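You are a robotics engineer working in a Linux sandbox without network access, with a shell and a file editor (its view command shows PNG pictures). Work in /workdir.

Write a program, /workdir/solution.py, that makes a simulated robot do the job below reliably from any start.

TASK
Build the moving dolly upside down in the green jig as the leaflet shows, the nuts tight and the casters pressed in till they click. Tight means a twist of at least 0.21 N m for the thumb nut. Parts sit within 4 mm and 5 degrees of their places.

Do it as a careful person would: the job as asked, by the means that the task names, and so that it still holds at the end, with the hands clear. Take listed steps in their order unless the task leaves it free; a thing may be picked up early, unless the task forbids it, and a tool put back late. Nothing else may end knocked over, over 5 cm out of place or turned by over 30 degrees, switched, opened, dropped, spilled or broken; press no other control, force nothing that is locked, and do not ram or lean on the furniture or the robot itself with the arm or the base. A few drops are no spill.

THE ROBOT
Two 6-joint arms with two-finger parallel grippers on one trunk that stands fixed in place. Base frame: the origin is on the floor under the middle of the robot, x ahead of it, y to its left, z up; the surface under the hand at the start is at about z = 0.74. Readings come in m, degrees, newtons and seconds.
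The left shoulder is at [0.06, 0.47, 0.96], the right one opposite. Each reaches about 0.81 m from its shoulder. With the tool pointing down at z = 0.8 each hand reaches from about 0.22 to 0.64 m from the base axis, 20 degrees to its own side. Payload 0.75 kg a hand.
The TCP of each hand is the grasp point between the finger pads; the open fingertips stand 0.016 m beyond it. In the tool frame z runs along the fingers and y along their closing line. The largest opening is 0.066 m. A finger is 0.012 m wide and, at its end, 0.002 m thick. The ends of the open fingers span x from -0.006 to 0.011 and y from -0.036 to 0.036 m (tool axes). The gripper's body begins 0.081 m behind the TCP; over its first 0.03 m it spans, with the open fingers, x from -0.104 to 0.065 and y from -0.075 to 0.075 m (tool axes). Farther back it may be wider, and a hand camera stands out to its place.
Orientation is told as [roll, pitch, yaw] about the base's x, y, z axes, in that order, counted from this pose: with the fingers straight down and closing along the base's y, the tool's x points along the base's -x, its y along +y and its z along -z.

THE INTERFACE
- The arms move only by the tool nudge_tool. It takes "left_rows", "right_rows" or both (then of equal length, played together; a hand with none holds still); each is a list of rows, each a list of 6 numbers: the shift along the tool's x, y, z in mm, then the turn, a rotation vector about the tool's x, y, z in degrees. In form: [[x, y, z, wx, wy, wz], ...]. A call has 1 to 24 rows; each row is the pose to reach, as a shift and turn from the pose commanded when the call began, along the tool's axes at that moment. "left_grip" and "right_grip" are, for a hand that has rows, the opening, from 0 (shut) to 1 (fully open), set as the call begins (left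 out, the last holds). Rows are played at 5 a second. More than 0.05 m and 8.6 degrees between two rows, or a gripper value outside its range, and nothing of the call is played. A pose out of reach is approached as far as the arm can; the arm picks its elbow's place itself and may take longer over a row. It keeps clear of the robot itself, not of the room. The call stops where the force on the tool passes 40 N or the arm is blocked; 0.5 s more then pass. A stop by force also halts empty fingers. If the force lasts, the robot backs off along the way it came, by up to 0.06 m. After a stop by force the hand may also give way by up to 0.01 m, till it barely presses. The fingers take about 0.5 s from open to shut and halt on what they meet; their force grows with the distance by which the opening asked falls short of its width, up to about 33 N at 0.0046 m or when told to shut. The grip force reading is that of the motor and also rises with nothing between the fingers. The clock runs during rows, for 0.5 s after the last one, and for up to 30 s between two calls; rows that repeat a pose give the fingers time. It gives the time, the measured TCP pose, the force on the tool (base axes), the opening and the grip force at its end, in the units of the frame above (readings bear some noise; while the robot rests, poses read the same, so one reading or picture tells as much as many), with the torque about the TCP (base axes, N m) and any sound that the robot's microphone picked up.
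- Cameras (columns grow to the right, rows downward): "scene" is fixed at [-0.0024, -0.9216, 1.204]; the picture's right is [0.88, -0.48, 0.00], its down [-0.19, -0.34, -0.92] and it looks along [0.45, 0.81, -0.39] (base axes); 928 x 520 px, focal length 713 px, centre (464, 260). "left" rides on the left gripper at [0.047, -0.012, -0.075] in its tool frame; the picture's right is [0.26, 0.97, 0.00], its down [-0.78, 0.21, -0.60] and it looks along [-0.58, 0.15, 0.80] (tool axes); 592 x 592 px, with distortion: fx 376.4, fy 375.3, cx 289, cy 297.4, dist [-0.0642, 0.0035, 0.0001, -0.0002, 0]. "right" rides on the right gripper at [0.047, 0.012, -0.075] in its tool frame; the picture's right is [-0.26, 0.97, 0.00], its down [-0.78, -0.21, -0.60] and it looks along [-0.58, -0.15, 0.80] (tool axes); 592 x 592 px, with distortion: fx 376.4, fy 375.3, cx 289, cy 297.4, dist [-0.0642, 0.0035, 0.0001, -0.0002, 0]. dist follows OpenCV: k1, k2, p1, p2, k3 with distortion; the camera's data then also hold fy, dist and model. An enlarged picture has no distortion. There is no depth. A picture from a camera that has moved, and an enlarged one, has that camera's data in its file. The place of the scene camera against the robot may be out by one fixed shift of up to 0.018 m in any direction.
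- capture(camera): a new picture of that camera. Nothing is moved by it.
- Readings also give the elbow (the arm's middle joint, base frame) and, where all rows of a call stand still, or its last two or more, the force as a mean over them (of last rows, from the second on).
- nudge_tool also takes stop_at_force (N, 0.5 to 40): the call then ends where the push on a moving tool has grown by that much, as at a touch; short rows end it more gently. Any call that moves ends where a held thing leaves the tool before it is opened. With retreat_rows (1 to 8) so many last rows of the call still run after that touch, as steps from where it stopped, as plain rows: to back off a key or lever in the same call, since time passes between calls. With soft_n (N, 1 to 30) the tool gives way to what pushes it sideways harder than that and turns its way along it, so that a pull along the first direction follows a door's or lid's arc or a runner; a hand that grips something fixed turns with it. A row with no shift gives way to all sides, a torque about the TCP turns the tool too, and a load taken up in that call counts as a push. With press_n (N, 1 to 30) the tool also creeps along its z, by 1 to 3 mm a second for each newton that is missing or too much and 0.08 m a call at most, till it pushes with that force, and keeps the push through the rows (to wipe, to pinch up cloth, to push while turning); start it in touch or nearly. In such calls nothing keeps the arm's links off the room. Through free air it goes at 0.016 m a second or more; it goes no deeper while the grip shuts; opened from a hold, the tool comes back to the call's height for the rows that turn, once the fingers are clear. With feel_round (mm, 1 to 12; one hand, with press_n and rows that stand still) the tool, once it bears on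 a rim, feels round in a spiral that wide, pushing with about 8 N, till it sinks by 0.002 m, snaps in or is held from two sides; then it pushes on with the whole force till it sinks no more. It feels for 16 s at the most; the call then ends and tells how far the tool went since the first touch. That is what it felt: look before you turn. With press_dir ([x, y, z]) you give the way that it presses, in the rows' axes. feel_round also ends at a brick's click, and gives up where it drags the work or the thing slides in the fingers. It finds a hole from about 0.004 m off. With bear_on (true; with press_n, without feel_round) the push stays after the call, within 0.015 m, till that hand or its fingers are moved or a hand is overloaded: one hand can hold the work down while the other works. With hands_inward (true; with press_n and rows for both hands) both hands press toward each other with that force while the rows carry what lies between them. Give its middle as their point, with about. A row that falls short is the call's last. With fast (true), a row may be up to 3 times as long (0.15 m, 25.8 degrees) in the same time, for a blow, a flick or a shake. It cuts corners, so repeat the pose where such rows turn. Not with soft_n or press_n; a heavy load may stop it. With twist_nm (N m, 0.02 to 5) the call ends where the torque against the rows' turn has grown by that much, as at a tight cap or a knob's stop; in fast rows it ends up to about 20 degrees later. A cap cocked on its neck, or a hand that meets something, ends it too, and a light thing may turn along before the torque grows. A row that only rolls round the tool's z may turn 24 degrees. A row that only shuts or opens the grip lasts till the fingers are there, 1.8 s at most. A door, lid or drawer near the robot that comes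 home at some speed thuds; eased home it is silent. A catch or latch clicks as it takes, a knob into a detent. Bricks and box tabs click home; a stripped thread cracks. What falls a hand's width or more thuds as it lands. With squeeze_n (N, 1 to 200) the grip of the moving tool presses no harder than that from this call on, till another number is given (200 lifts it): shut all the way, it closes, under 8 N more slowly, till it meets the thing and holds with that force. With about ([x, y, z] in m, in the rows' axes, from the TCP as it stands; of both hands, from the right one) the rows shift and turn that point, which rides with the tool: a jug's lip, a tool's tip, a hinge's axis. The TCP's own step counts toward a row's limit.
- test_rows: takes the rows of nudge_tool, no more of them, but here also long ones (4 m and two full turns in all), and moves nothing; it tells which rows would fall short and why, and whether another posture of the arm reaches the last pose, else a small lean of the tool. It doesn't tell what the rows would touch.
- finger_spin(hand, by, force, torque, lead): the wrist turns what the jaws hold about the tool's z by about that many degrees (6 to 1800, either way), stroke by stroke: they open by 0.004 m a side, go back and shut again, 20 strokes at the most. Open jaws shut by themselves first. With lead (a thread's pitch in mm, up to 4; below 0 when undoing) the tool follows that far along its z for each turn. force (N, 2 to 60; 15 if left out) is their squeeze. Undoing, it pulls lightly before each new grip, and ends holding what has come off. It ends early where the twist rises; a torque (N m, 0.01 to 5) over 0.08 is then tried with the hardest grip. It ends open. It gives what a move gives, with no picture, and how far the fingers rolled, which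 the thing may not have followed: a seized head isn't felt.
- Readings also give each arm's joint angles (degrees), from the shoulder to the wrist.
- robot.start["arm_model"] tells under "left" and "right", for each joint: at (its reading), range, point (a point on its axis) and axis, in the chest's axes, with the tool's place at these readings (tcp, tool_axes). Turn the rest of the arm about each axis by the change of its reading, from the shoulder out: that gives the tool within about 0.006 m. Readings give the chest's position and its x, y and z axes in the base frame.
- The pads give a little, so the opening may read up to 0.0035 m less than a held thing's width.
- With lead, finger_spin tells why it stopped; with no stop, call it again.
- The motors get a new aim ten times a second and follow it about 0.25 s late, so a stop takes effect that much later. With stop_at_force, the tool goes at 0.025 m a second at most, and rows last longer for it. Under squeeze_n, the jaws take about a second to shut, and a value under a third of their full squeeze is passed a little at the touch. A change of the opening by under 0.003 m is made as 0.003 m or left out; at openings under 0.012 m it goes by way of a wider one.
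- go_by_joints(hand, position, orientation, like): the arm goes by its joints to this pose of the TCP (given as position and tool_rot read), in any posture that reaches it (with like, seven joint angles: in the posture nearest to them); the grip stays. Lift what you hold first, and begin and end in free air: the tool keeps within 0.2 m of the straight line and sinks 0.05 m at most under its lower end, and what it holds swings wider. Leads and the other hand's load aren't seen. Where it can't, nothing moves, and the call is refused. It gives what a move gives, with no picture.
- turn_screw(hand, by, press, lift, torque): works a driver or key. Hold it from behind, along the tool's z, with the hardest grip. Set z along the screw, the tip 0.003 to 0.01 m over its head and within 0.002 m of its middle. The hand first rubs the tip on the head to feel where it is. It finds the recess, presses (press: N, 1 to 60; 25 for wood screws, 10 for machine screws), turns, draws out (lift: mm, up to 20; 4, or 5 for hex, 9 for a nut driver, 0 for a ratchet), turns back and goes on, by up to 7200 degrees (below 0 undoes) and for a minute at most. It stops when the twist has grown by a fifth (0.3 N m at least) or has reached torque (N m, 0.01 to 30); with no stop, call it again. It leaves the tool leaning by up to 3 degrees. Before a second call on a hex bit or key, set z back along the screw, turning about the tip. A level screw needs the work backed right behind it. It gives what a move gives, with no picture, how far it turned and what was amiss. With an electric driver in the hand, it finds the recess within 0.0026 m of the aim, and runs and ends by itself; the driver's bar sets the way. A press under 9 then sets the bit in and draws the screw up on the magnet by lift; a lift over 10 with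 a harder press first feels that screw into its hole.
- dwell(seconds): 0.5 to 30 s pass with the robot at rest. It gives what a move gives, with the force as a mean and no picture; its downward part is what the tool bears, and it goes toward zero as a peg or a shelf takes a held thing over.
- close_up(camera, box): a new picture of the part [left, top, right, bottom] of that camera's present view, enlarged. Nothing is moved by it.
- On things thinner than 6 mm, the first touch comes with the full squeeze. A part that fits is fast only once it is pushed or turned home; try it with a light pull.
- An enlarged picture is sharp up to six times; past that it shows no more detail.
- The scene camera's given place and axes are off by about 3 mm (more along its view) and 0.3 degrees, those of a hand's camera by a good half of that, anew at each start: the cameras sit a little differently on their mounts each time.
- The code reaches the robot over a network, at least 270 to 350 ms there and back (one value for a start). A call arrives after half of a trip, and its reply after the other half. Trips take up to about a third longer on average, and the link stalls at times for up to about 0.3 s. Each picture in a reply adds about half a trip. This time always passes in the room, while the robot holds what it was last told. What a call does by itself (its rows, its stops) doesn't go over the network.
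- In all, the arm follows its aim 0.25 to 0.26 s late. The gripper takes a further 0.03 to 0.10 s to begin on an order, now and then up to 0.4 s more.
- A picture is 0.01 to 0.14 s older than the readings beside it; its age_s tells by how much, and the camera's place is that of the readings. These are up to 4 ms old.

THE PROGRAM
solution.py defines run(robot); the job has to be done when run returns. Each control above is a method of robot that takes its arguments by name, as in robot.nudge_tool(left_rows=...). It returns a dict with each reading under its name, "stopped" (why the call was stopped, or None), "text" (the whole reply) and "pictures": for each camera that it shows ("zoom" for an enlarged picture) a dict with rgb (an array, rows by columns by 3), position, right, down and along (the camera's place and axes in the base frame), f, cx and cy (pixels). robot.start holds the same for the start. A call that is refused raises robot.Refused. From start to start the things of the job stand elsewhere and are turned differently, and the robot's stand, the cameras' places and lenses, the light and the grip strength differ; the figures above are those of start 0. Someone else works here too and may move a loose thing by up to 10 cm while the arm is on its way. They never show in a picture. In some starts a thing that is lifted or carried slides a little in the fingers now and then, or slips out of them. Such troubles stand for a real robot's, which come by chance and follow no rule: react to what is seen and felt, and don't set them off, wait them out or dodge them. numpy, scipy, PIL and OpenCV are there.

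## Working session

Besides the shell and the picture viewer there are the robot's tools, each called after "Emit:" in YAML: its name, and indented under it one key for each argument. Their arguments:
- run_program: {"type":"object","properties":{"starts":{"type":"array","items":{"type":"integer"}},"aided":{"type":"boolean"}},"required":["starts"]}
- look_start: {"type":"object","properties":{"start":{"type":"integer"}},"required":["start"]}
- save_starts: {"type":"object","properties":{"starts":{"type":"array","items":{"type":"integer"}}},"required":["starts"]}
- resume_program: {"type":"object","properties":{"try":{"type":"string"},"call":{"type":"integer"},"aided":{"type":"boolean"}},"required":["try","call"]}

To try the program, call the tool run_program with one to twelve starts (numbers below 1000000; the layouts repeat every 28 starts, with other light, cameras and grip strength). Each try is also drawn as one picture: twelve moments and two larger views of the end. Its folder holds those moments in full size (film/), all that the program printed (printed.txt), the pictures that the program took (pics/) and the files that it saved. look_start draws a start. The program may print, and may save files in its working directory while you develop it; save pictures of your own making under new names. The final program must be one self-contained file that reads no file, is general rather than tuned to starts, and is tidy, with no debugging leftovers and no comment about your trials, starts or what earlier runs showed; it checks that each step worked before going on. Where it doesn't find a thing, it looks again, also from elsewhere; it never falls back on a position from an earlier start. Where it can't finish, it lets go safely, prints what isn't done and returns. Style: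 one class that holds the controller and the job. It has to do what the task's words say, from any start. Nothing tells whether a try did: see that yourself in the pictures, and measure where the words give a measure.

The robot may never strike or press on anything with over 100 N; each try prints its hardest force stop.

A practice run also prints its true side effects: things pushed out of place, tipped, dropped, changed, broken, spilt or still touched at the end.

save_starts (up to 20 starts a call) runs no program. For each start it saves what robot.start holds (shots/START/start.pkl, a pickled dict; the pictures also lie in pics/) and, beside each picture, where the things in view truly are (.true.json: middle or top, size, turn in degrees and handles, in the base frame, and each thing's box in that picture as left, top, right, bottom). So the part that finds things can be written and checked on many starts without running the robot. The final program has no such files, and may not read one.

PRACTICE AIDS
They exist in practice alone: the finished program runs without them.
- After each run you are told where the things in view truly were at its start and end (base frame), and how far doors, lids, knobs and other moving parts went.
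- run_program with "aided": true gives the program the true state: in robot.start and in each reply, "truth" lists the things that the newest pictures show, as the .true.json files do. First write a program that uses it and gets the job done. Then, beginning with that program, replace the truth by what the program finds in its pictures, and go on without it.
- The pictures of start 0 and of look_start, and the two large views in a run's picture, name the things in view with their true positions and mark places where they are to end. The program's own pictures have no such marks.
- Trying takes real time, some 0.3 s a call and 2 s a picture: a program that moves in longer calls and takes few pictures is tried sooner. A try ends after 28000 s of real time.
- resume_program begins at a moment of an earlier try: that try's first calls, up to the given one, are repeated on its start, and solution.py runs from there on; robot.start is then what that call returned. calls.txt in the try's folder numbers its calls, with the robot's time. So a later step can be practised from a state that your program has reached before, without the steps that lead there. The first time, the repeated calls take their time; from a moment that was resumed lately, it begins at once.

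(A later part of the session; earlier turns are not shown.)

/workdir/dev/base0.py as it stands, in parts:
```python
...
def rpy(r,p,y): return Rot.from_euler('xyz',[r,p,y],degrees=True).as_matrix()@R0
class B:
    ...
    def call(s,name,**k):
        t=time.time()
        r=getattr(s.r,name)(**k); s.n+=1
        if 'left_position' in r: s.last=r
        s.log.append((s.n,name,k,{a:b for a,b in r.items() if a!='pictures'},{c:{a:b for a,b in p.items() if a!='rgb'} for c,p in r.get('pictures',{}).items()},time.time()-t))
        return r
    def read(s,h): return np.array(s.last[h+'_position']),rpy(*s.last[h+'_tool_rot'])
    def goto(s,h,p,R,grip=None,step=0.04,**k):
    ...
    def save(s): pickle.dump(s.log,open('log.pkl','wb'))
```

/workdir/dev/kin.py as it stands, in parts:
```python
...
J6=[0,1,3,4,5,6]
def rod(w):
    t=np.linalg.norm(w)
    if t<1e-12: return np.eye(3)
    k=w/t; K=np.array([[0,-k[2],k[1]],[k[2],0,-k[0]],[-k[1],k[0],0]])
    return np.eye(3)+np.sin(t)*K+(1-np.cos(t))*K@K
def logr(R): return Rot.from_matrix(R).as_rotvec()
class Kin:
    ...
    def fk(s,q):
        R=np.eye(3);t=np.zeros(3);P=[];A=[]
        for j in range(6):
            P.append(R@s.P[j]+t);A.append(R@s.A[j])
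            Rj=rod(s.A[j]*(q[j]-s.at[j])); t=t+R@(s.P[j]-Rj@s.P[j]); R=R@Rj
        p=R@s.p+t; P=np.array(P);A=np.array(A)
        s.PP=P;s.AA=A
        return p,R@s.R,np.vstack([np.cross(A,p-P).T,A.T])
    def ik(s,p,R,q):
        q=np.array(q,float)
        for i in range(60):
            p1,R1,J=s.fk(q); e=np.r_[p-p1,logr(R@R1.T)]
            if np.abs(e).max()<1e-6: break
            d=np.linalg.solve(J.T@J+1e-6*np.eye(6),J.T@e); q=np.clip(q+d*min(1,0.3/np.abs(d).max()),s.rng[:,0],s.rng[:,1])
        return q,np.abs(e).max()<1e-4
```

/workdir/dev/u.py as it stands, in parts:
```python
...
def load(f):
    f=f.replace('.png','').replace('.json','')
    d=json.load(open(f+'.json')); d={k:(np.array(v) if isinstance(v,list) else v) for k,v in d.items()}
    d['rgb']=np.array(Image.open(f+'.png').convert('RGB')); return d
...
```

```bash
cd /workdir; cat > dev/an1.py <<'E'
import sys; sys.path.insert(0,'dev')
from base0 import *; from kin import *
np.set_printoptions(precision=2,suppress=True,linewidth=190,sign=' ',floatmode='fixed')
for run in ['005_start1']:
    log=pickle.load(open(f'runs/{run}/log.pkl','rb')); poses=pickle.load(open(f'runs/{run}/poses.pkl','rb'))
    start=log[0][3]; L={l[0]:l for l in log}
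    for h in ['right','left']:
        K=Kin(start,h)
        for n,hh,p,R in poses[:24] if h=='right' else poses[:52]:
            if hh!=h: continue
            r=L[n-1][3]; q=np.radians(r[h+'_joint angles'])[J6]; r0=L[n-2][3] if L[n-2][1]!='capture' else L[n-3][3]
            pr,Rr=np.array(r[h+'_position']),rpy(*r[h+'_tool_rot'])
            qr,_=K.ik(pr,Rr,q); qc,_=K.ik(p,R,q)
            dq=np.degrees(q)-np.array(r0[h+'_joint angles'])[J6]
            print(h[0],n,np.degrees(qc-qr),dq.round().astype(int),np.degrees(q).round().astype(int),r[h+'_ft_force'],r[h+'_ft_torque'])
print(set(x for l in log for x in l[3]['text'].split('\n') if not any(x.startswith(k) for k in ['t:','left_','right_','chest','left joints','right joints'])))
E
python3 dev/an1.py
```

```text
r 4 [-0.13 -0.11 -0.10  0.28 -0.47 -0.58] [ 51  69 -70  -4   6 -40] [ 43  38  50  -4  97 -49] [-12.6, -11.1, -4.6] [0.04, 0.04, -0.08]
r 6 [-0.27 -1.14  0.82  0.70 -0.57 -0.20] [ -9 -27  51  18 -37   8] [ 33  10 102  14  60 -42] [8.7, 5.5, 0.1] [-0.08, -0.01, -0.07]
r 8 [-0.34  0.68 -1.40  0.09  0.63  0.19] [ -3  15 -22  -1  17   4] [ 30  26  79  13  77 -38] [-10.3, -5.9, -2.0] [0.05, 0.05, 0.13]
r 10 [ 0.17 -1.15  0.91  0.16 -0.82  0.11] [ 11 -18  36 -13 -39   6] [ 42   8 115   0  39 -32] [7.8, 6.7, -1.9] [-0.03, 0.03, 0.07]
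r 13 [ 0.13 -1.01  0.81  0.83 -0.79 -0.71] [ 0 -2  3  5 -2 -7] [ 42   8 115  -1  39 -31] [8.6, 6.8, -1.7] [-0.1, 0.08, -0.05]
r 16 [ 0.13  0.51 -0.87  0.21 -0.06  0.14] [ 0  2 -3 -6  2  7] [ 42   6 116   0  38 -32] [-6.1, -6.6, -1.0] [0.07, -0.05, 0.04]
r 19 [-0.34 -0.69  0.72  1.39 -1.09 -1.37] [ -4   0   4   6  -5 -11] [ 42   7 115  -1  39 -30] [7.4, 7.4, -2.5] [-0.05, 0.07, -0.06]
r 22 [ 0.33 -0.52 -0.62 -0.23  0.21  0.54] [ 4  0 -4 -9  4 14] [ 41   7 116   0  38 -32] [-2.6, -3.7, -4.0] [0.05, -0.03, 0.04]
r 24 [ 0.05 -0.16  0.03  0.17 -0.23  0.14] [  9  22 -50 -12  53  12] [ 50  29  66 -12  91 -20] [-6.8, -10.0, -2.6] [-0.04, 0.16, 0.06]
r 26 [-0.19 -1.20  1.07  1.02 -0.54 -0.54] [-29 -13  32  42 -21   1] [ 21  16  97  31  70 -19] [10.8, 5.2, -0.9] [-0.09, 0.1, -0.06]
r 28 [ 0.27  0.31 -0.70  0.10  0.23  0.04] [  7  10 -26 -12  20   6] [ 28  26  71  19  91 -13] [-11.2, -7.2, -3.1] [0.14, -0.03, 0.09]
r 30 [ 0.26 -1.06  0.38  0.37 -0.27  0.14] [  5  -2  22   1 -31  11] [34 23 93 20 60 -2] [9.3, 5.1, -3.5] [-0.01, -0.09, 0.07]
r 32 [ 0.40 -0.07 -0.27  0.14 -0.23  0.45] [  5  32 -54 -11  43   5] [  38   55   39   10  102    3] [-17.2, -13.6, -0.9] [0.16, -0.03, 0.05]
r 34 [ 0.29 -1.45  1.06 -0.23 -0.87  0.65] [ 19 -38  61 -35 -47  14] [ 58  17 100 -25  55  17] [6.6, 9.2, -1.7] [-0.04, 0.08, 0.05]
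r 36 [ 0.09 -0.12 -0.44  0.58  0.16  0.46] [ 14  19 -40   0  46  15] [ 72  36  60 -25 101  32] [-4.8, -14.9, -1.9] [-0.11, -0.06, 0.1]
r 39 [ 0.09 -2.13  1.11  0.80 -0.71  0.29] [ 2 -4  8  1 -6  1] [ 72  38  58 -25 102  32] [5.9, 18.1, 0.2] [-0.12, -0.02, 0.06]
r 42 [-0.19  0.04 -0.71  0.15 -0.01  0.14] [-2  2 -5 -1  4  0] [ 72  36  60 -24 102  32] [-4.2, -14.7, -2.6] [0.08, 0.1, -0.05]
r 45 [-0.59 -2.28  1.51  0.64 -0.99  0.12] [  0  -8  18   2 -13   1] [ 73  38  58 -25 102  32] [4.7, 18.3, 0.1] [-0.02, -0.04, 0.12]
r 48 [ 0.35  0.22 -1.31  0.11  0.55  0.04] [  0   4 -12   0  10   0] [ 72  36  61 -24 101  32] [-5.2, -13.5, -2.0] [0.03, 0.18, 0.03]
r 50 [ 0.03 -1.25  0.66  1.26 -0.68 -0.44] [-18 -24  55   4 -69  12] [ 53  12 116 -20  32  44] [6.4, 8.2, -3.3] [0.0, -0.05, 0.11]
r 52 [-0.23 -0.69 -0.12  0.70 -0.23  0.48] [-20  -1 -22  48  33  17] [ 33  11  95  28  66  61] [-4.9, -2.7, -2.9] [-0.07, -0.18, 0.11]
r 54 [ 0.37 -0.05 -0.08  0.69 -0.49  0.10] [  1  15  -1   2 -16   9] [ 34  26  93  30  49  70] [-8.4, -7.6, 0.8] [-0.11, -0.02, 0.22]
r 56 [ 0.40 -0.54  0.59  0.41 -0.44 -0.04] [  3  12 -34  -9  35  18] [ 38  38  59  21  84  88] [-11.9, -9.4, -1.5] [0.02, 0.06, 0.1]
r 58 [ 0.12 -1.07  1.47  0.70 -0.88  0.03] [  3   0  13   0 -19   1] [ 40  38  72  21  65  89] [6.9, 4.2, -0.3] [0.01, 0.0, 0.1]
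l 85 [ 0.28  1.11 -1.38 -0.43  0.30 -0.27] [ 32  63 -42  22 -33 -63] [ 36  31  80  23  57 -58] [-9.5, 7.4, 0.2] [0.02, -0.06, 0.11]
l 87 [-0.31  0.41 -0.13 -0.09  0.18 -0.21] [ -4  28 -48   8  29   2] [ 33  58  33  30  87 -57] [-17.2, 10.7, -0.8] [0.06, -0.13, -0.12]
l 89 [ 0.14 -1.32  0.49 -0.93  0.31  0.34] [  4 -10   8 -13   4   4] [ 36  48  41  18  90 -53] [17.3, -13.2, 0.6] [-0.14, -0.1, -0.11]
l 91 [-0.11 -0.84 -0.71 -0.73  0.16  0.19] [ 12  -5   2 -17  -3  18] [ 49  43  43   1  88 -34] [-0.7, 1.9, -4.3] [-0.09, -0.04, -0.14]
l 94 [-0.05  1.14 -3.07 -0.35  2.23 -0.34] [  1 -15  30  -1 -19   3] [ 49  41  46   0  85 -34] [13.0, -13.6, 2.1] [-0.06, 0.0, -0.14]
l 97 [-0.43  2.43 -4.02 -0.01  2.27 -1.16] [ -2   5 -12   1   9  -4] [ 49  40  47   0  85 -33] [-11.9, 12.0, -3.6] [-0.02, -0.01, 0.12]
l 100 [ 0.04  2.20 -2.85 -0.32  1.57 -0.20] [ 1  0  4 -1 -7  4] [ 49  40  46   0  86 -34] [0.8, -1.5, 4.1] [0.01, 0.05, -0.15]
l 103 [-0.50  1.95 -5.29  0.09  3.36 -1.29] [-1  0 -2  1  7 -4] [ 49  40  48   0  84 -33] [-3.0, 4.3, -4.2] [-0.05, -0.02, 0.09]
l 105 [-0.09  2.24 -3.68 -0.06  1.89 -0.52] [ 3 11 -6  1 -6  8] [ 52  51  42   1  78 -24] [-12.5, 17.3, -1.2] [0.08, 0.12, -0.11]
l 107 [-0.50  0.09 -2.25 -0.13  2.10  0.47] [-7 -1  8 25  0 13] [ 44  50  49  25  78 -12] [15.7, -15.3, -2.3] [0.05, -0.02, -0.19]
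l 109 [-0.06  3.52 -6.73 -0.32  3.71  1.23] [-10   1  -7   6  10  -1] [ 34  51  42  31  88 -12] [-17.0, 10.7, -0.6] [0.08, -0.02, 0.15]
l 111 [-0.29  0.36 -2.29 -0.56  1.95  0.04] [ 16 -20  29 -18 -22   4] [50 31 71 14 65 -8] [11.2, -12.2, -0.3] [0.06, 0.12, -0.11]
l 113 [-0.45  0.18 -2.57  0.03  1.76 -1.36] [ 10  -2  -2 -23   5   9] [60 29 69 -9 70  0] [0.4, -0.5, -5.4] [-0.04, 0.0, -0.09]
l 115 [-0.81 -0.36 -0.86  0.67  1.03 -0.90] [ -7  -7  20  16 -19   4] [ 52  23  89   7  51   5] [8.1, -10.4, -2.3] [0.1, 0.02, -0.13]
l 117 [-0.69  1.47 -2.31 -0.17  1.69  0.25] [ -5  13 -13  20   2   4] [ 47  36  76  26  53   9] [-8.9, 9.3, 1.0] [0.12, 0.0, -0.17]
l 120 [-0.25 -0.58 -0.67 -0.67  1.09  0.47] [ 3 -2  6 -3 -5  5] [ 46  38  75  27  53   9] [11.9, -10.2, -3.0] [-0.02, 0.06, -0.11]
l 123 [-0.55  1.32 -2.10 -0.49  1.85 -0.34] [-3  2 -5  4  5 -7] [ 47  36  76  27  52  10] [-10.3, 10.1, 0.8] [-0.01, -0.08, 0.13]
l 126 [-0.19  1.36 -2.19 -1.12  1.35  0.59] [ 3  1 -1 -3 -4  7] [ 46  36  76  27  53   9] [-8.7, 9.8, 0.2] [0.04, 0.04, -0.12]
{'left hand out of reach, approached as far as the arm can: row 1 (row 1: the arm is stretched; short by 0.004 m and 1.0 degrees)', 'taken'}
```

```bash
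cd /workdir; cat > dev/trk0.py <<'E'
import numpy as np, cv2
from scipy.spatial import ConvexHull
from types import SimpleNamespace as NS
from kin import rod,logr
def pose(p=(0,0,0),R=None):
    T=np.eye(4); T[:3,3]=p
    if R is not None: T[:3,:3]=R
    return T
def inv(T): return pose(-T[:3,:3].T@T[:3,3],T[:3,:3].T)
def app(T,X): return np.asarray(X)@T[:3,:3].T+T[:3,3]
def moved(T,d): return pose(T[:3,3]+d[:3],rod(d[3:])@T[:3,:3])
def diff(A,B): return np.r_[A[:3,3]-B[:3,3],logr(A[:3,:3]@B[:3,:3].T)]
def solid(pts):
    pts=np.asarray(pts,float)/1000; h=ConvexHull(pts); E=[]
    for i,(sx,nb) in enumerate(zip(h.simplices,h.neighbors)):
        for k,j in enumerate(nb):
            c=h.equations[i,:3]@h.equations[j,:3]
            if j>i and c<0.99999:
                a,b=np.delete(sx,k); E.append(np.r_[pts[a],pts[b],h.equations[i,:3],h.equations[j,:3],c<0.75])
    return NS(planes=np.unique(h.equations.round(7),axis=0),edges=np.array(E))
def box(x,y,z0,z1,at=(0,0)): return solid([[at[0]+a*x/2,at[1]+b*y/2,z] for a in(-1,1) for b in(-1,1) for z in(z0,z1)])
def ring(r,z,at=(0,0),n=24):
    t=np.arange(n)*2*np.pi/n; return np.c_[at[0]+r*np.cos(t),at[1]+r*np.sin(t),np.full(n,z)]
def rodz(r,z0,z1,at=(0,0),n=24): return solid(np.r_[ring(r,z0,at,n),ring(r,z1,at,n)])
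def mark(r,z,at=(0,0)):
    a=ring(r,z,at)/1000; up=np.tile([0,0,1.],(len(a),1))
    return NS(planes=None,edges=np.c_[a,np.roll(a,1,0),up,up,np.ones(len(a))])
def shape(*parts): return NS(solids=[p.planes for p in parts if p.planes is not None],edges=np.vstack([p.edges for p in parts]),part=np.concatenate([[i]*len(p.edges) for i,p in enumerate(parts)]))
def view(p):
    v=NS(rgb=p['rgb'],T=pose(p['position'],np.array([p['right'],p['down'],p['along']]).T),f=np.array([p['f'],p.get('fy',p['f'])]),c=np.array([p['cx'],p['cy']])-0.0,k=p.get('dist',[0,0]))
    u,_,w=np.linalg.svd(v.T[:3,:3]); v.T[:3,:3]=u@w
    v.img=cv2.GaussianBlur(np.sqrt(p['rgb'].astype(np.float32)+8)*16,(0,0),0.7); return v
def proj(v,Xc):
    n=Xc[:,:2]/np.maximum(Xc[:,2:],1e-3); r=np.minimum((n*n).sum(1,keepdims=True),2.5)
    return n*(1+v.k[0]*r+v.k[1]*r*r)*v.f+v.c
def blocked(solids,X,eye):
    hit=np.zeros(len(X),bool); D=eye-X
    for P in solids:
        d=X@P[:,:3].T+P[:,3]+2e-4; s=D@P[:,:3].T; t=-d/np.where(np.abs(s)<1e-12,1e-12,s)
        hit|=np.maximum(np.where(s<0,t,0).max(1),0)<np.where(s>=0,t,1).min(1)
    return hit
def outline(v,sh,Tco,step=6):
    eye=inv(Tco)[:3,3]; E=sh.edges
    f1=((eye-E[:,:3])*E[:,6:9]).sum(1)>0; f2=((eye-E[:,:3])*E[:,9:12]).sum(1)>0
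    a,b=app(Tco,E[:,:3]),app(Tco,E[:,3:6])
    idx=np.flatnonzero(((f1!=f2)|(f1&(E[:,12]>0)))&(np.maximum(a[:,2],b[:,2])>0.02))
    L=np.minimum(np.linalg.norm(proj(v,a[idx])-proj(v,b[idx]),axis=1),1500); cum=np.r_[0,np.cumsum(L)]
    s=np.arange(step/2,cum[-1],step); k=np.searchsorted(cum,s)-1; t=((s-cum[k])/L[k])[:,None]; e=idx[k]
    X=E[e,:3]*(1-t)+E[e,3:6]*t; Tn=E[e,3:6]-E[e,:3]; Tn/=np.linalg.norm(Tn,axis=1,keepdims=True)
    Xc=app(Tco,X); uv=proj(v,Xc); d=proj(v,app(Tco,X+Tn*1e-4))-uv; d/=np.linalg.norm(d,axis=1,keepdims=True)+1e-12
    h,w=v.rgb.shape[:2]; ok=(Xc[:,2]>0.02)&(uv>3).all(1)&(uv<[w-4,h-4]).all(1)
    ok[ok]=~blocked(sh.solids,X[ok],eye)
    if getattr(v,'hide',None) is not None: ok[ok]=~v.hide[uv[ok,1].astype(int),uv[ok,0].astype(int)]
    return NS(X=X[ok],uv=uv[ok],n=d[ok][:,::-1]*[1,-1],part=sh.part[e[ok]],sil=(f1!=f2)[e[ok]])
def profile(v,uv,n,R):
    s=np.arange(-R-1,R+2,dtype=np.float32); P=0
    for o in(-1.2,0,1.2):
        q=(uv[:,None]+n[:,None]*s[None,:,None]+o*(n[:,::-1]*[1,-1])[:,None]).astype(np.float32)
        P=P+cv2.remap(v.img,q[...,0],q[...,1],cv2.INTER_LINEAR,borderMode=cv2.BORDER_REPLICATE)/3
    return np.linalg.norm(P[:,2:]-P[:,:-2],axis=2)/2
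def peaks(g,R,K=3,thr=2.5):
    m=g[:,1:-1]; is_=(m>=g[:,:-2])&(m>g[:,2:])&(m>thr); sc=np.where(is_,m,0)
    k=np.argsort(-sc,1)[:,:K]; r=np.arange(len(g))[:,None]; a,b,c=g[r,k],g[r,k+1],g[r,k+2]
    return k+1-R+0.5*(a-c)/np.minimum(a-2*b+c,-1e-6)*(sc[r,k]>0),sc[r,k]
def fit(v,sh,Tco,radii=(8,4,3),step=5):
    for R in radii:
        o=outline(v,sh,Tco,step); off,st=peaks(profile(v,o.uv,o.n,R),R); st=st/(st+10)
        for sig in np.geomspace(R/2,max(R/5,.5),5):
            Xc=app(Tco,o.X); uv=proj(v,Xc); r=off-((uv-o.uv)*o.n).sum(1)[:,None]
            w=st*np.exp(-r*r/2/sig**2); W=w.sum(1); r=(w*r).sum(1)/(W+1e-9); W=W/(W+.15)
            g=np.stack([((proj(v,Xc+e*1e-5)-uv)*o.n).sum(1)/1e-5 for e in np.eye(3)],1)
            J=np.c_[g,np.cross(Xc-Tco[:3,3],g)]; H=J.T@(J*W[:,None])
            Tco=moved(Tco,np.linalg.solve(H+np.diag([1e4]*3+[100]*3),J.T@(W*r)))
    return Tco,o,r,W,H
def coarse(v,sh,Tco,R=50):
    o=outline(v,sh,Tco,7)
    im=cv2.GaussianBlur(v.img,(0,0),1.5); gx=cv2.Sobel(im,-1,1,0)/8; gy=cv2.Sobel(im,-1,0,1)/8
    G=[]
    for a in np.arange(8)*np.pi/8:
        g=np.linalg.norm(gx*np.cos(a)+gy*np.sin(a),axis=2); g2=np.linalg.norm(-gx*np.sin(a)+gy*np.cos(a),axis=2); g=np.maximum(g-g2,0); g=g/(g+4)
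        g[v.hide]=.1
        G.append(np.pad(cv2.GaussianBlur(g,(0,0),2),R+40,constant_values=.1))
    b=np.round(np.arctan2(o.n[:,1],o.n[:,0])/np.pi*8).astype(int)%8; best=(-1,); c=o.uv.mean(0)
    for a in np.radians(np.arange(-6,6.1,1)):
      for sc in (.96,1,1.04):
        uv=np.round((o.uv-c)@np.array([[np.cos(a),np.sin(a)],[-np.sin(a),np.cos(a)]])*sc+c).astype(int).clip(-39,630)+40; S=0
        for (x,y),k in zip(uv,b): S=S+G[k][y:y+2*R+1:2,x:x+2*R+1:2]
        if S.max()>best[0]: y,x=np.unravel_index(S.argmax(),S.shape); best=(S.max(),uv-40+[2*x-R,2*y-R])
    for i in range(6):
        Xc=app(Tco,o.X); uv=proj(v,Xc); g=np.stack([(proj(v,Xc+e*1e-5)-uv)/1e-5 for e in np.eye(3)],2).reshape(-1,3); Xc=np.repeat(Xc,2,0)
        J=np.c_[g,np.cross(Xc,g)]; d=np.linalg.solve(J.T@J/len(J)+np.diag([1e5]*3+[10]*3),J.T@(best[1]-uv).ravel()/len(J)); Tco=pose(d[:3],rod(d[3:]))@Tco
    return Tco
def draw(v,o,W=None,s=1):
    im=cv2.resize(v.rgb,None,fx=s,fy=s,interpolation=cv2.INTER_CUBIC)
    for k,p in enumerate(o.uv): cv2.circle(im,tuple(int(x) for x in((p+.5)*s-.5)*16),12,(255,0,255) if W is None or W[k]>.5 else (0,0,255),-1,cv2.LINE_AA,4)
    return im
def jig(sx=24,sy=8,ex=12,ey=30,h=6,xs=72.7,xe=112.5,ya=33.25,yb=25,px=250,py=320,sr=3.7,scx=114,scy=150,t=10):
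    return shape(box(px,py,-t,0),*[box(sx,sy,0,h,(a*xs,y)) for a in(-1,1) for y in(-100-ya,-100+ya,-yb,yb,100-ya,100+ya)],*[box(ex,ey,0,h,(a*xe,y)) for a in(-1,1) for y in(-100,0,100)],*[mark(sr,0.3,(a*scx,b*scy)) for a in(-1,1) for b in(-1,1)])
E
cat > dev/an3.py <<'E'
import sys; sys.path.insert(0,'dev')
from trk0 import *; from u import *
v=view(load('runs/004_start5/pics/005_zoom')); sh=jig()
T=inv(v.T)@pose([.4515,-.083,.756])
T,o,r,W,H=fit(v,sh,T); print(v.T@T,np.sqrt(np.average(r*r,weights=W)),W.mean())
v2=view(load('runs/004_start5/pics/006_zoom')); T2=inv(v2.T)@v.T@T
v3=view(load('runs/002_start0/pics/006_zoom')); T3=inv(v3.T)@pose([.445,-.08,.75]); v3.hide=np.zeros((520,928),bool)
T3=fit(v3,sh,T3,(25,15,8,4,3))[0]; print(v3.T@T3)
Image.fromarray(np.vstack([draw(v2,outline(v2,sh,T2)),draw(v3,outline(v3,sh,T3))])).save('m.png')
E
python3 dev/an3.py
```

```text
[[ 9.99998024e-01  1.75929048e-03  9.25397125e-04  4.49994936e-01]
 [-1.76683111e-03  9.99964721e-01  8.21182460e-03 -8.29674347e-02]
 [-9.10917493e-04 -8.21344340e-03  9.99965854e-01  7.58238699e-01]
 [ 0.00000000e+00  0.00000000e+00  0.00000000e+00  1.00000000e+00]] 0.588590982800571 0.6379108702774037
[[ 0.99996934 -0.00646294  0.00442252  0.45165121]
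 [ 0.00659575  0.99950678 -0.03070335 -0.07684606]
 [-0.0042219   0.03073158  0.99951876  0.754895  ]
 [ 0.          0.          0.          1.        ]]
```

View /workdir/m.png

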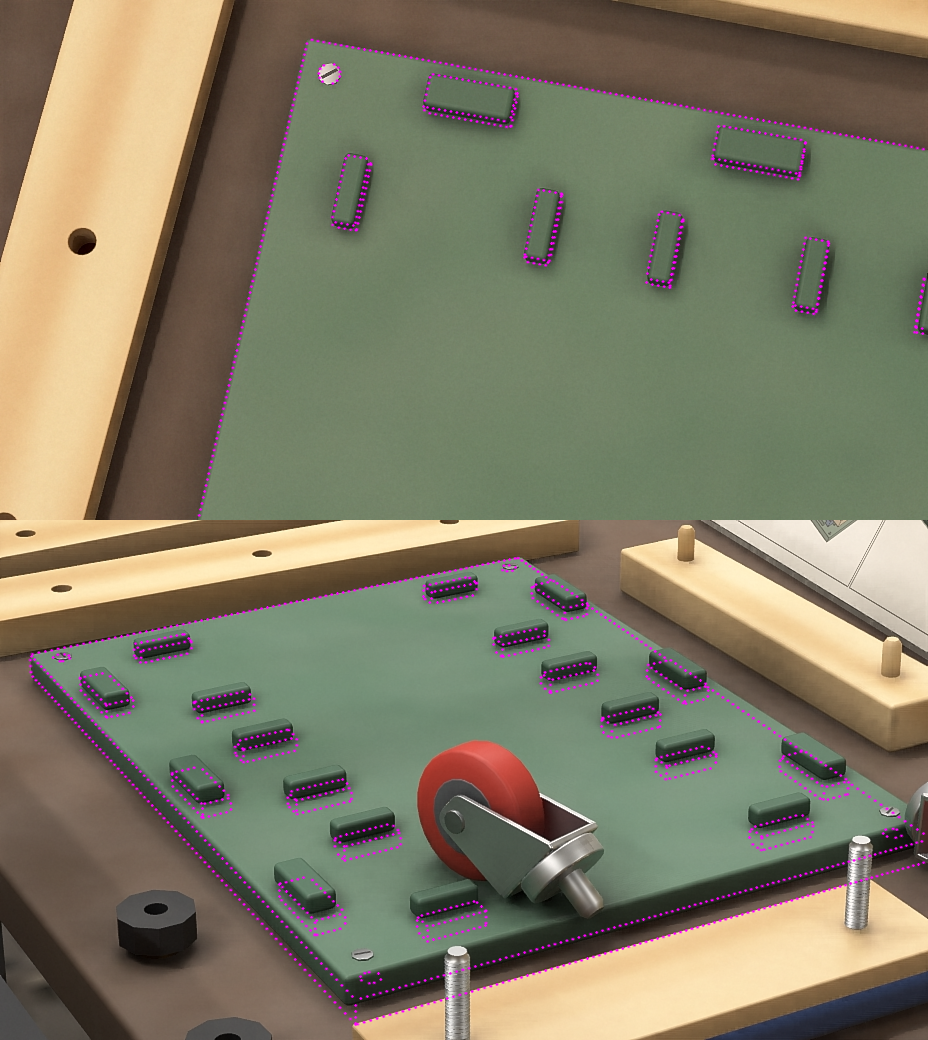

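```bash
cd /workdir; cat >> dev/trk0.py <<'E'
def pnp(v,X,uv,T):
    from scipy.optimize import least_squares
    X=np.array(X)/1000.; f=least_squares(lambda d:(proj(v,app(moved(T,d),X))-uv).ravel(),np.zeros(6)); return moved(T,f.x)
def score(v,sh,T,sig=1.2):
    o=outline(v,sh,T,3); off,st=peaks(profile(v,o.uv,o.n,4),4); return (st/(st+10)*np.exp(-off**2/2/sig**2)).max(1).sum(),len(off)
def tune(make,par,views,Ts,keys,steps=(1,.5,.25),refit=True):
    par=dict(par)
    for st in steps:
        for k in keys:
            def sc(x):
                sh=make(**{**par,k:x}); s=np.array([score(v,sh,T) for v,T in zip(views,Ts)]).sum(0); return s[0]/s[1]
            xs=par[k]+st*np.arange(-2,3); par[k]=float(xs[np.argmax([sc(x) for x in xs])])
        if refit: sh=make(**par); Ts=[fit(v,sh,T,(4,3))[0] for v,T in zip(views,Ts)]
        print(par)
    return par,Ts
E
cat > dev/an3.py <<'E'
import sys; sys.path.insert(0,'dev')
from trk0 import *; from u import *
np.set_printoptions(precision=4,suppress=True,linewidth=170)
v=view(load('runs/004_start5/pics/005_zoom')); sh=jig()
T=inv(v.T)@pose([.4515,-.083,.756])
T,o,r,W,H=fit(v,sh,T)
V=[v]+[view(load(f'runs/004_start5/pics/00{k}_zoom')) for k in (6,7,8,9)]; Ts=[inv(x.T)@v.T@T for x in V]
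v3=view(load('runs/002_start0/pics/006_zoom')); T3=pnp(v3,[[114,150,0],[114,-150,0],[-114,-150,0],[-114,150,0]],[[510,46],[889,291],[362,434],[62,136]],inv(v3.T)@pose([.445,-.08,.75])); print(v3.T@T3)
V.append(v3);Ts.append(T3)
par=dict(sx=24,sy=8,ex=12,ey=30,h=6,xs=72.7,xe=112.5,ya=33.25,yb=25,px=250,py=320,sr=3.7,scx=114,scy=150,t=10)
par,Ts=tune(jig,par,V,Ts,[k for k in par if k!='py']); sh=jig(**par)
print(v3.T@Ts[-1])
Image.fromarray(np.vstack([draw(v3,outline(v3,sh,Ts[-1]))])).save('m.png')
E
python3 dev/an3.py
```

```text
[[ 1.      0.0041 -0.0022  0.4518]
 [-0.0041  1.     -0.0003 -0.0746]
 [ 0.0022  0.0003  1.      0.7593]
 [ 0.      0.      0.      1.    ]]
{'sx': 24.0, 'sy': 7.0, 'ex': 11.0, 'ey': 29.0, 'h': 7.0, 'xs': 72.7, 'xe': 112.5, 'ya': 33.25, 'yb': 25.0, 'px': 249.0, 'py': 320, 'sr': 3.7, 'scx': 114.0, 'scy': 150.0, 't': 12.0}
{'sx': 23.5, 'sy': 7.0, 'ex': 11.0, 'ey': 28.5, 'h': 7.0, 'xs': 72.7, 'xe': 112.5, 'ya': 33.25, 'yb': 25.0, 'px': 249.0, 'py': 320, 'sr': 3.2, 'scx': 113.5, 'scy': 150.0, 't': 12.0}
{'sx': 23.5, 'sy': 6.75, 'ex': 11.0, 'ey': 28.75, 'h': 7.0, 'xs': 72.7, 'xe': 112.25, 'ya': 33.0, 'yb': 25.25, 'px': 249.0, 'py': 320, 'sr': 3.45, 'scx': 113.25, 'scy': 150.0, 't': 12.0}
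[[ 1.      0.0053 -0.0019  0.449 ]
 [-0.0053  1.      0.0016 -0.0797]
 [ 0.0019 -0.0016  1.      0.7617]
 [ 0.      0.      0.      1.    ]]
```

View /workdir/m.png

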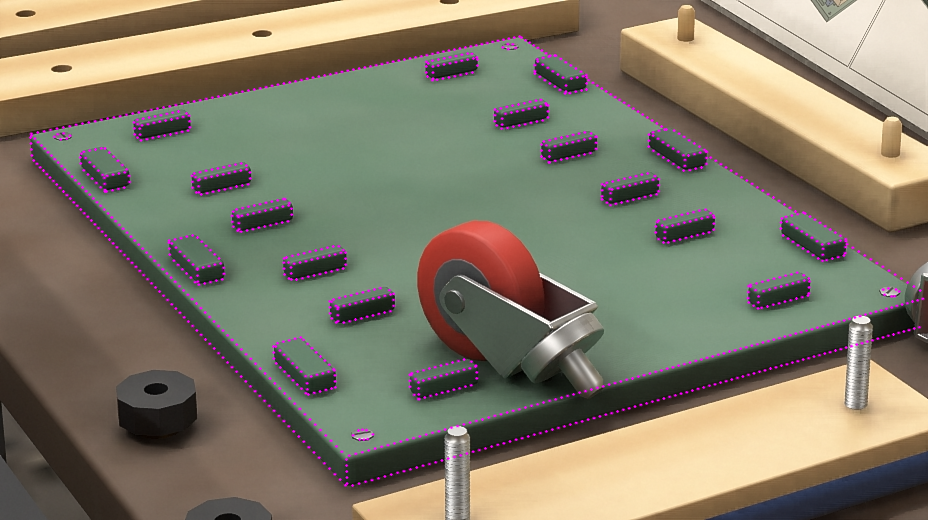

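```bash
cd /workdir; cat > dev/an4.py <<'E'
import sys; sys.path.insert(0,'dev')
from trk0 import *; from u import *; from base0 import *; from kin import *
np.set_printoptions(precision=1,suppress=True,linewidth=170)
sh=jig(sx=23.3,sy=7,ex=11,ey=29,h=7.3,xs=72.5,xe=112,ya=33,yb=25,px=249,py=319.1,sr=3.5,scx=113,scy=149.6,t=12)
TJ=pose([.445,-.08,.752]); out={}
for run in sys.argv[1:]:
    log=pickle.load(open(f'runs/{run}/log.pkl','rb')); start=log[0][3]
    for h in ['right','left']:
        K=Kin(start,h); F=sorted(glob.glob(f'runs/{run}/pics/*_{h}.png'))[1:]; L=[l for l in log if l[1]=='capture' and l[2]['camera']==h]
        Lp=[log[i-1] for i,l in enumerate(log) if l[1]=='capture' and l[2]['camera']==h]
        V=[view(load(f)) for f in F]; m=np.percentile(np.array([v.rgb.max(2) for v in V]),60,axis=0)<75
        m=cv2.dilate(cv2.morphologyEx(m.astype(np.uint8),cv2.MORPH_OPEN,np.ones((3,3))),np.ones((11,11)))>0; D=[]; ims=[]
        for v,l,lp in zip(V,L,Lp):
            v.hide=m; T=coarse(v,sh,inv(v.T)@TJ); T,o,r,W,H=fit(v,sh,T,(8,5,3,3))
            r_=lp[3]; Tt=pose(r_[h+'_position'],rpy(*r_[h+'_tool_rot'])); X=inv(Tt)@v.T
            if not D: X0=X
            Tt=v.T@inv(X0); Ttrue=TJ@inv(T)@inv(X0); e=diff(Ttrue,Tt)
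            q,_=K.ik(Tt[:3,3],Tt[:3,:3],np.radians(r_[h+'_joint angles'])[J6])
            D.append(dict(q=q,read=Tt,true=Ttrue,W=W.mean(),X=X0,r=r_,n=l[0]))
            if run==sys.argv[1] and len(D)<21: print(h[0],l[0],e[:3]*1000,np.degrees(e[3:]),np.degrees(q).round(),'%.2f %d %.2f'%(W.mean(),len(W),np.sqrt(np.average(r*r,weights=W))))
        out[run,h]=D; print(run,h,np.array([d['W'] for d in D])*100)
pickle.dump(out,open('cal.pkl','wb'))
E
time python3 dev/an4.py 005_start1 005_start2 005_start3
```

```text
r 4 [ 0.9 -2.1  1.7] [-1.6 -3.  -1.3] [ 43.  38.  50.  -4.  97. -49.] 0.66 550 0.45
r 6 [-6.6  1.1 -6.4] [-1.7 -3.6  0.1] [ 34.  10. 102.  14.  60. -42.] 0.43 663 0.65
r 8 [-0.3 -3.2 -1.8] [-2.4 -2.  -0.5] [ 31.  26.  79.  13.  78. -38.] 0.67 600 0.48
r 10 [-2.3  0.8  0.4] [-0.8 -2.2  0.7] [ 42.   8. 115.  -0.  38. -31.] 0.68 611 0.49
r 13 [-2.3  0.8  0.5] [-0.8 -2.2  0.7] [ 42.   8. 115.  -0.  38. -31.] 0.68 604 0.48
r 16 [-2.3  0.8  0.6] [-0.8 -2.1  0.7] [ 42.   6. 117.  -0.  38. -31.] 0.67 624 0.51
r 19 [-2.2  0.7  0.3] [-0.8 -2.2  0.7] [ 42.   7. 115.  -1.  39. -30.] 0.68 607 0.47
r 22 [-2.1  0.7  0.6] [-0.8 -2.1  0.7] [ 42.   7. 116.  -0.  38. -31.] 0.66 635 0.52
r 24 [-0.7 -0.9  2. ] [-0.8 -3.9 -0.7] [ 51.  29.  66. -12.  91. -20.] 0.65 531 0.49
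r 26 [-3.7 -4.1 -4.4] [-3.  -1.2 -0.2] [ 22.  16.  98.  32.  70. -19.] 0.64 683 0.47
r 28 [-0.6 -3.2 -3.2] [-2.9 -2.1 -1. ] [ 29.  25.  72.  19.  91. -13.] 0.66 574 0.50
r 30 [-1.5 -2.5 -2.7] [-2.1 -2.   0.1] [34. 23. 93. 20. 60. -2.] 0.66 647 0.49
r 32 [ 0.3 -1.5 -1.7] [-2.6 -3.1 -1.1] [ 39.  55.  40.  10. 102.   3.] 0.62 626 0.52
r 34 [0.3 3.9 3.5] [ 0.3 -2.9  0.8] [ 58.  17. 101. -25.  55.  17.] 0.66 613 0.48
r 36 [1.  4.6 4.2] [ 0.5 -4.2 -0.3] [ 72.  37.  60. -25. 102.  32.] 0.68 608 0.49
r 39 [1.1 5.  4.1] [ 0.5 -4.2 -0.2] [ 72.  38.  59. -25. 102.  33.] 0.68 603 0.49
r 42 [1.1 4.9 4.2] [ 0.5 -4.2 -0.3] [ 72.  36.  60. -24. 102.  33.] 0.68 594 0.49
r 45 [0.9 4.9 4.1] [ 0.6 -4.2 -0.2] [ 73.  38.  59. -25. 102.  33.] 0.68 591 0.49
r 48 [1.1 4.9 4.4] [ 0.4 -4.2 -0.3] [ 72.  36.  60. -24. 102.  33.] 0.68 606 0.48
r 50 [-2.   4.8  2.3] [ 0.  -2.2  1.2] [ 54.  12. 117. -21.  32.  45.] 0.61 682 0.56
005_start1 right [66.1 42.9 66.7 68.4 67.9 67.3 68.1 66.2 64.8 63.6 65.7 65.6 61.6 66.  67.6 68.1 67.8 67.8 68.2 61.2 64.3 61.9 62.2 60.1 44.  62.8 62.9 64.3 63.  62.8 64.5 65.2 66.5
 66. ]
l 85 [-1.2 -7.8  0. ] [-0.7 -3.4 -3.2] [ 36.  31.  80.  23.  57. -58.] 0.63 684 0.59
l 87 [-2.5 -6.8 -1.3] [-1.7 -3.6 -2.7] [ 33.  58.  33.  31.  87. -57.] 0.65 576 0.53
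l 89 [-2.5 -8.5 -1.1] [-1.6 -2.8 -3.4] [ 36.  48.  42.  17.  90. -53.] 0.68 699 0.49
l 91 [-3.4 -8.8 -0.4] [-0.8 -1.9 -4. ] [ 49.  42.  44.   0.  87. -34.] 0.67 600 0.44
l 94 [ -8.5  -3.1 -13.4] [ 0.9 -0.4 -4. ] [ 49.  40.  47.   0.  85. -34.] 0.66 643 0.50
l 97 [-3.3 -9.  -0. ] [-0.7 -2.  -4. ] [ 49.  39.  47.  -0.  85. -33.] 0.67 556 0.43
l 100 [-3.5 -9.  -0.1] [-0.7 -2.  -4. ] [ 49.  39.  46.   0.  86. -34.] 0.68 548 0.44
l 103 [-3.5 -9.2 -0.2] [-0.8 -2.  -4. ] [ 49.  40.  48.   0.  84. -33.] 0.67 595 0.44
l 105 [-3.6 -8.9 -0.7] [-0.8 -2.1 -3.9] [ 52.  51.  42.   1.  78. -24.] 0.66 574 0.52
l 107 [-2.  -7.5 -1.9] [-1.8 -3.1 -3. ] [ 45.  50.  50.  25.  78. -11.] 0.69 478 0.50
l 109 [-1.4 -6.5 -2.8] [-1.8 -3.4 -2.8] [ 34.  51.  42.  31.  88. -12.] 0.68 667 0.48
l 111 [-1.6 -8.2 -0.1] [-1.1 -2.7 -3.6] [50. 31. 72. 13. 65. -8.] 0.69 574 0.46
l 113 [-3.2 -9.1  0.9] [-0.3 -1.5 -4.2] [60. 29. 69. -9. 70.  1.] 0.69 562 0.49
l 115 [-1.8 -8.3  1.5] [-0.3 -2.5 -3.7] [52. 23. 89.  7. 51.  5.] 0.64 692 0.62
l 117 [-0.9 -6.8 -0.5] [-0.8 -3.4 -3. ] [47. 36. 76. 26. 53. 10.] 0.66 659 0.55
l 120 [-1.1 -6.9 -0.8] [-0.9 -3.5 -3. ] [47. 38. 74. 27. 54. 10.] 0.65 687 0.56
l 123 [-1.  -7.  -0.6] [-0.8 -3.5 -3. ] [47. 36. 76. 27. 53. 10.] 0.66 661 0.54
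l 126 [-1.1 -6.8 -0.7] [-0.8 -3.5 -3. ] [47. 36. 76. 27. 53.  9.] 0.66 660 0.54
l 129 [-1.1 -6.9 -0.7] [-0.8 -3.5 -3. ] [47. 38. 74. 27. 53. 10.] 0.64 695 0.56
l 131 [-3.3 -7.6 -1.1] [-1.  -1.8 -3.9] [56. 49. 34.  5. 91. 33.] 0.64 665 0.52
005_start1 left [63.3 65.1 68.1 66.9 66.2 67.  67.9 66.9 65.7 68.9 68.4 68.9 68.9 64.4 66.  65.4 65.6 65.8 64.1 63.5 63.2 61.7 67.7 44.8 59.9 66.6 66.9 66.6 67.6 66.9 65.  65.1 64.9
 67.2]
005_start2 right [65.4 42.4 66.5 60.5 61.2 60.5 61.7 60.5 63.5 62.5 67.4 66.6 62.  65.9 66.1 65.8 65.6 65.7 66.6 62.7 63.3 62.8 63.8 62.9 62.4 62.3 63.5 63.7 63.5 63.  66.1 64.  59.9
 67.3]
005_start2 left [61.2 67.1 65.6 67.2 66.5 67.4 67.4 67.6 65.1 67.  63.6 68.6 65.8 41.9 64.4 64.  64.6 64.7 63.4 65.3 64.8 62.  66.  62.3 62.3 63.9 63.6 63.8 65.1 63.6 59.3 66.  64.1
 65.4]
005_start3 right [70.  65.2 46.3 41.2 42.8 43.6 44.8 43.5 68.4 49.6 69.5 68.1 64.3 69.3 70.4 70.2 69.6 70.  71.2 65.8 67.9 64.5 67.  62.2 64.9 66.  66.4 64.  66.5 64.5 67.3 46.2 40.
 54.8]
005_start3 left [63.4 65.1 70.6 68.9 69.  68.6 69.2 69.3 66.1 66.2 69.1 69.1 69.3 64.2 49.1 47.7 65.4 65.3 47.2 65.1 64.3 58.7 65.5 63.  59.  65.5 65.2 65.4 65.4 64.8 63.9 63.4 65.5
 66.1]
real	1m37.286s
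user	1m35.635s
sys	0m1.628s
```

```bash
cd /workdir; cat > dev/an5.py <<'E'
import sys; sys.path.insert(0,'dev')
from trk0 import *; from u import *; from base0 import *; from kin import *
from scipy.optimize import least_squares
np.set_printoptions(precision=2,suppress=True,linewidth=190)
out=pickle.load(open('cal.pkl','rb'))
def grav(K,q):
    p,R,J=K.fk(q); P,A=K.PP,K.AA; g=np.array([0,0,-9.81])
    pts=[(P[1]+P[2])/2*0+P[1]+(P[2]-P[1])*.66,(P[2]+P[4])/2,P[4]+(p-P[4])*.5]; first=[1,2,4]; m=[.8,.8,1.0]
    return np.array([sum(mk*np.cross(x-P[j],g)@A[j] for x,f,mk in zip(pts,first,m) if f>=j) for j in range(6)])
for mode in ['off','off+grav','off+grav+base']:
  print(mode)
  for (run,h),D in out.items():
    start=pickle.load(open(f'runs/{run}/log.pkl','rb'))[0][3]; K=Kin(start,h); D=[d for d in D if d['W']>.58]
    G=[grav(K,d['q']) for d in D]
    def res(x,pr=True):
        o=[]
        for d,g in zip(D,G):
            dq=np.radians(x[:6]+(np.r_[0,x[6:10],0]*g if mode!='off' else 0)); p,R,_=K.fk(d['q']+dq)
            T=pose(p,R)@moved(np.eye(4),np.r_[x[10:13]/1000,np.radians(x[13:16])])
            T=pose(x[16:19]/1000)@T
            if 'base' in mode: T=pose([.06,0,.9])@pose([0,0,0],rod(np.radians(np.r_[x[19:21],0])))@pose([-.06,0,-.9])@T
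            e=diff(d['true'],T); o.append(np.r_[e[:3]*1000,np.degrees(e[3:])*4])
        o=np.array(o)
        return np.r_[o.ravel()/.3,x[10:13]/2,x[13:16]/.2,x[:10]/10,x[16:]/10] if pr else o
    f=least_squares(res,np.zeros(21),loss='soft_l1'); x=f.x
    print(' ',run[-1],h[0],'b',x[:6],'c',x[6:10],'mount',x[10:16],'shift',x[16:],'res',1.48*np.median(np.abs(res(x,False)),0))
E
python3 dev/an5.py
```

```text
off
  1 r b [ 0.59 -0.18  0.01 -3.37 -0.61  1.88] c [ 0. -0.  0.  0.] mount [-0.01  1.09 -1.98 -0.07 -0.26  0.  ] shift [-4.29  1.37 -3.2   0.    0.  ] res [0.34 0.27 0.46 0.23 0.43 0.2 ]
  1 l b [-0.19  0.37 -0.76 -0.1  -1.24 -4.29] c [-0. -0. -0. -0.] mount [-1.77  1.23  0.26 -0.33 -0.09  0.  ] shift [-10.69  -3.66  -1.9    0.     0.  ] res [0.38 0.27 0.23 0.16 0.23 0.18]
  2 r b [-1.04 -0.44 -0.09  3.02  0.73 -0.45] c [ 0.  0.  0. -0.] mount [ 1.9   0.74 -2.57  0.02  0.16 -0.  ] shift [ 1.2  -4.78 -3.27  0.    0.  ] res [0.7  0.54 0.53 0.45 0.48 0.36]
  2 l b [-0.93 -0.02 -0.3   2.71 -2.91  3.62] c [-0.  0. -0. -0.] mount [-0.53 -0.51  2.65  0.16  0.09 -0.  ] shift [-13.54   0.39  -1.32   0.     0.  ] res [0.3  0.47 0.46 0.32 0.47 0.18]
  3 r b [-0.63  0.01 -0.06  1.01  2.71  0.58] c [-0.  0. -0. -0.] mount [-2.55 -0.25  1.02 -0.01 -0.08  0.  ] shift [ 6.72  0.14 -1.04  0.    0.  ] res [0.33 0.67 0.35 0.67 0.51 0.25]
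  3 l b [ 0.85  0.02 -0.08 -3.18  0.5  -1.98] c [ 0.  0. -0. -0.] mount [-0.62  0.96 -1.03 -0.06  0.14  0.  ] shift [ 0.19 -4.56 -1.59  0.    0.  ] res [0.28 0.48 0.36 0.33 0.22 0.19]
off+grav
  1 r b [ 0.6  -0.49  0.02 -3.37 -0.58  1.89] c [ 0.02  0.03  0.08 -0.06] mount [ 0.04  1.04 -2.2  -0.08 -0.24  0.  ] shift [-3.84  1.81 -4.05  0.    0.  ] res [0.26 0.34 0.43 0.15 0.28 0.16]
  1 l b [-0.19  0.17 -0.92 -0.09 -1.23 -4.29] c [ 0.01  0.06  0.08 -0.03] mount [-1.71  1.23  0.36 -0.33 -0.1   0.  ] shift [-10.52  -3.89  -2.06   0.     0.  ] res [0.38 0.24 0.26 0.17 0.23 0.19]
  2 r b [-1.02 -1.01 -1.73  3.03  0.78 -0.44] c [ 0.03  0.51 -0.16 -0.14] mount [ 2.12  0.65 -3.8  -0.    0.17 -0.  ] shift [ 2.44 -3.82 -5.62  0.    0.  ] res [0.56 0.51 0.4  0.47 0.43 0.31]
  2 l b [-0.93  0.11 -0.47  2.75 -2.88  3.62] c [-0.02  0.05  0.26 -0.17] mount [-0.52 -0.44  3.29  0.17  0.09 -0.  ] shift [-13.51   0.41  -0.69   0.     0.  ] res [0.27 0.45 0.43 0.27 0.28 0.22]
  3 r b [-0.67 -0.34 -1.64  1.02  2.7   0.54] c [0.02 0.45 0.18 0.21] mount [-2.28 -0.19  1.07  0.01 -0.04  0.  ] shift [ 6.98  0.71 -1.57  0.    0.  ] res [0.33 0.62 0.57 0.35 0.23 0.17]
  3 l b [ 0.85 -0.21 -0.13 -3.17  0.49 -1.97] c [0.02 0.03 0.16 0.15] mount [-0.6   0.94 -0.68 -0.04  0.13  0.  ] shift [ 0.39 -4.7  -1.53  0.    0.  ] res [0.25 0.46 0.36 0.28 0.14 0.13]
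off+grav+base
  1 r b [ 0.59 -0.69  0.26 -3.42 -0.54  1.89] c [ 0.01 -0.06 -0.16 -0.13] mount [ 0.03  1.09 -2.6  -0.07 -0.27  0.  ] shift [-4.37  1.47 -5.89 -0.19  0.25] res [0.24 0.31 0.23 0.16 0.34 0.15]
  1 l b [-0.16  0.   -0.62 -0.06 -1.21 -4.25] c [ 0.02 -0.02  0.    0.06] mount [-1.67  1.16  0.29 -0.3  -0.12  0.  ] shift [-10.15  -3.47  -3.51   0.17   0.03] res [0.32 0.25 0.26 0.14 0.21 0.21]
  2 r b [-1.23 -0.59  0.29  2.69  0.76 -0.58] c [ 0.01 -0.1  -0.1  -0.19] mount [ 2.18  0.77 -2.27  0.15  0.07 -0.  ] shift [-0.66 -3.    0.02  0.33  0.4 ] res [0.37 0.37 0.19 0.19 0.26 0.25]
  2 l b [-1.    0.31 -1.1   2.66 -2.94  3.55] c [-0.01  0.21  0.39 -0.24] mount [-0.59 -0.29  3.6   0.13  0.11 -0.  ] shift [-14.38  -0.4    2.27  -0.28  -0.01] res [0.38 0.33 0.43 0.31 0.23 0.21]
  3 r b [-0.73 -0.47 -0.26  0.82  2.74  0.51] c [ 0.    0.03 -0.2  -0.05] mount [-2.3   0.05  1.    0.05 -0.11  0.  ] shift [ 5.09  0.35 -2.64 -0.2   0.54] res [0.2  0.57 0.34 0.4  0.23 0.2 ]
  3 l b [ 0.8   0.11 -0.56 -3.22  0.42 -2.02] c [0.02 0.15 0.42 0.15] mount [-0.59  1.04 -0.35 -0.08  0.18  0.  ] shift [ 0.07 -5.58  2.   -0.42 -0.18] res [0.32 0.43 0.22 0.21 0.17 0.18]
```

```bash
cd /workdir; cat > solution.py <<'E'
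import sys; sys.path.insert(0,'/workdir/dev')
from base0 import *
from kin import *
def run(robot):
    b=B(robot); b.log.append((0,'start',{}, {a:v for a,v in robot.start.items() if a!='pictures'},{},0))
    h='right'; K=Kin(robot.start,h); out=[]
    b.goto('left',[0.25,0.45,1.05],rpy(0,0,0))
    def q_read():
        return K.ik(*b.read(h),np.radians(b.last[h+'_joint angles'])[J6])[0]
    cam=robot.start['pictures']['scene']
    if cam['position'][0]>0.3:
        for o in [(0,0,0),(0,0,90),(0,0,-90)]:
            b.goto(h,[0.45,-0.55,0.90],rpy(*o)); p=np.array(b.last['right_position'])+[0,0,.08]-cam['position']
            u=np.array([p@cam['right'],p@cam['down']])/(p@cam['along'])*cam['f']+[cam['cx'],cam['cy']]
            b.call('close_up',camera='scene',box=[int(x) for x in np.clip([u[0]-220,u[1]-170,u[0]+220,u[1]+170],0,[927,519,927,519])])
        b.goto(h,[0.45,-0.12,0.86],rpy(0,0,0))
        for g in [1,.75,.45,.2,0]:
            r=b.call('nudge_tool',right_rows=[[0]*6]*4,right_grip=g); print(g,r['right_width'],r['right_gripper_force'],r['t'])
            b.call('capture',camera=h)
        b.call('nudge_tool',right_rows=[[0]*6]*4,right_grip=1)
        b.goto(h,[0.55,-0.47,0.83],rpy(0,0,0)); b.call('capture',camera=h)
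        b.goto(h,[0.55,-0.49,0.83],rpy(0,0,90)); b.call('capture',camera=h)
        b.goto(h,[0.45,-0.42,0.85],rpy(0,-20,0)); b.call('capture',camera=h)
        b.goto(h,[0.40,-0.47,0.83],rpy(0,0,0)); b.call('capture',camera=h)
        b.goto(h,[0.40,-0.47,0.90],rpy(0,0,0));
        b.goto(h,[0.40,-0.20,0.90],rpy(0,0,-60)); b.call('capture',camera=h)
    else:
      for P in [[0.37,-0.18,0.86],[0.50,-0.12,0.86]]:
        b.goto(h,P,rpy(0,0,0)); qc=K.ik(*b.cmd[h],q_read())[0]; q0=qc.copy()
        for st in [.2]*14+[-.2]*18+[.5]*8+[-.08]*30:
            qc=qc+np.radians(st)*np.array([.5,1,-1,1,1,1]); p,R,_=K.fk(qc); b.goto(h,p,R); out.append((np.degrees(qc-q0),np.degrees(q_read()-q0),b.last['t']))
        b.call('dwell',seconds=3); out.append((np.degrees(qc-q0),np.degrees(q_read()-q0),b.last['t']))
    b.save(); pickle.dump(out,open('out.pkl','wb'))
E
```

```text
(no output)
```

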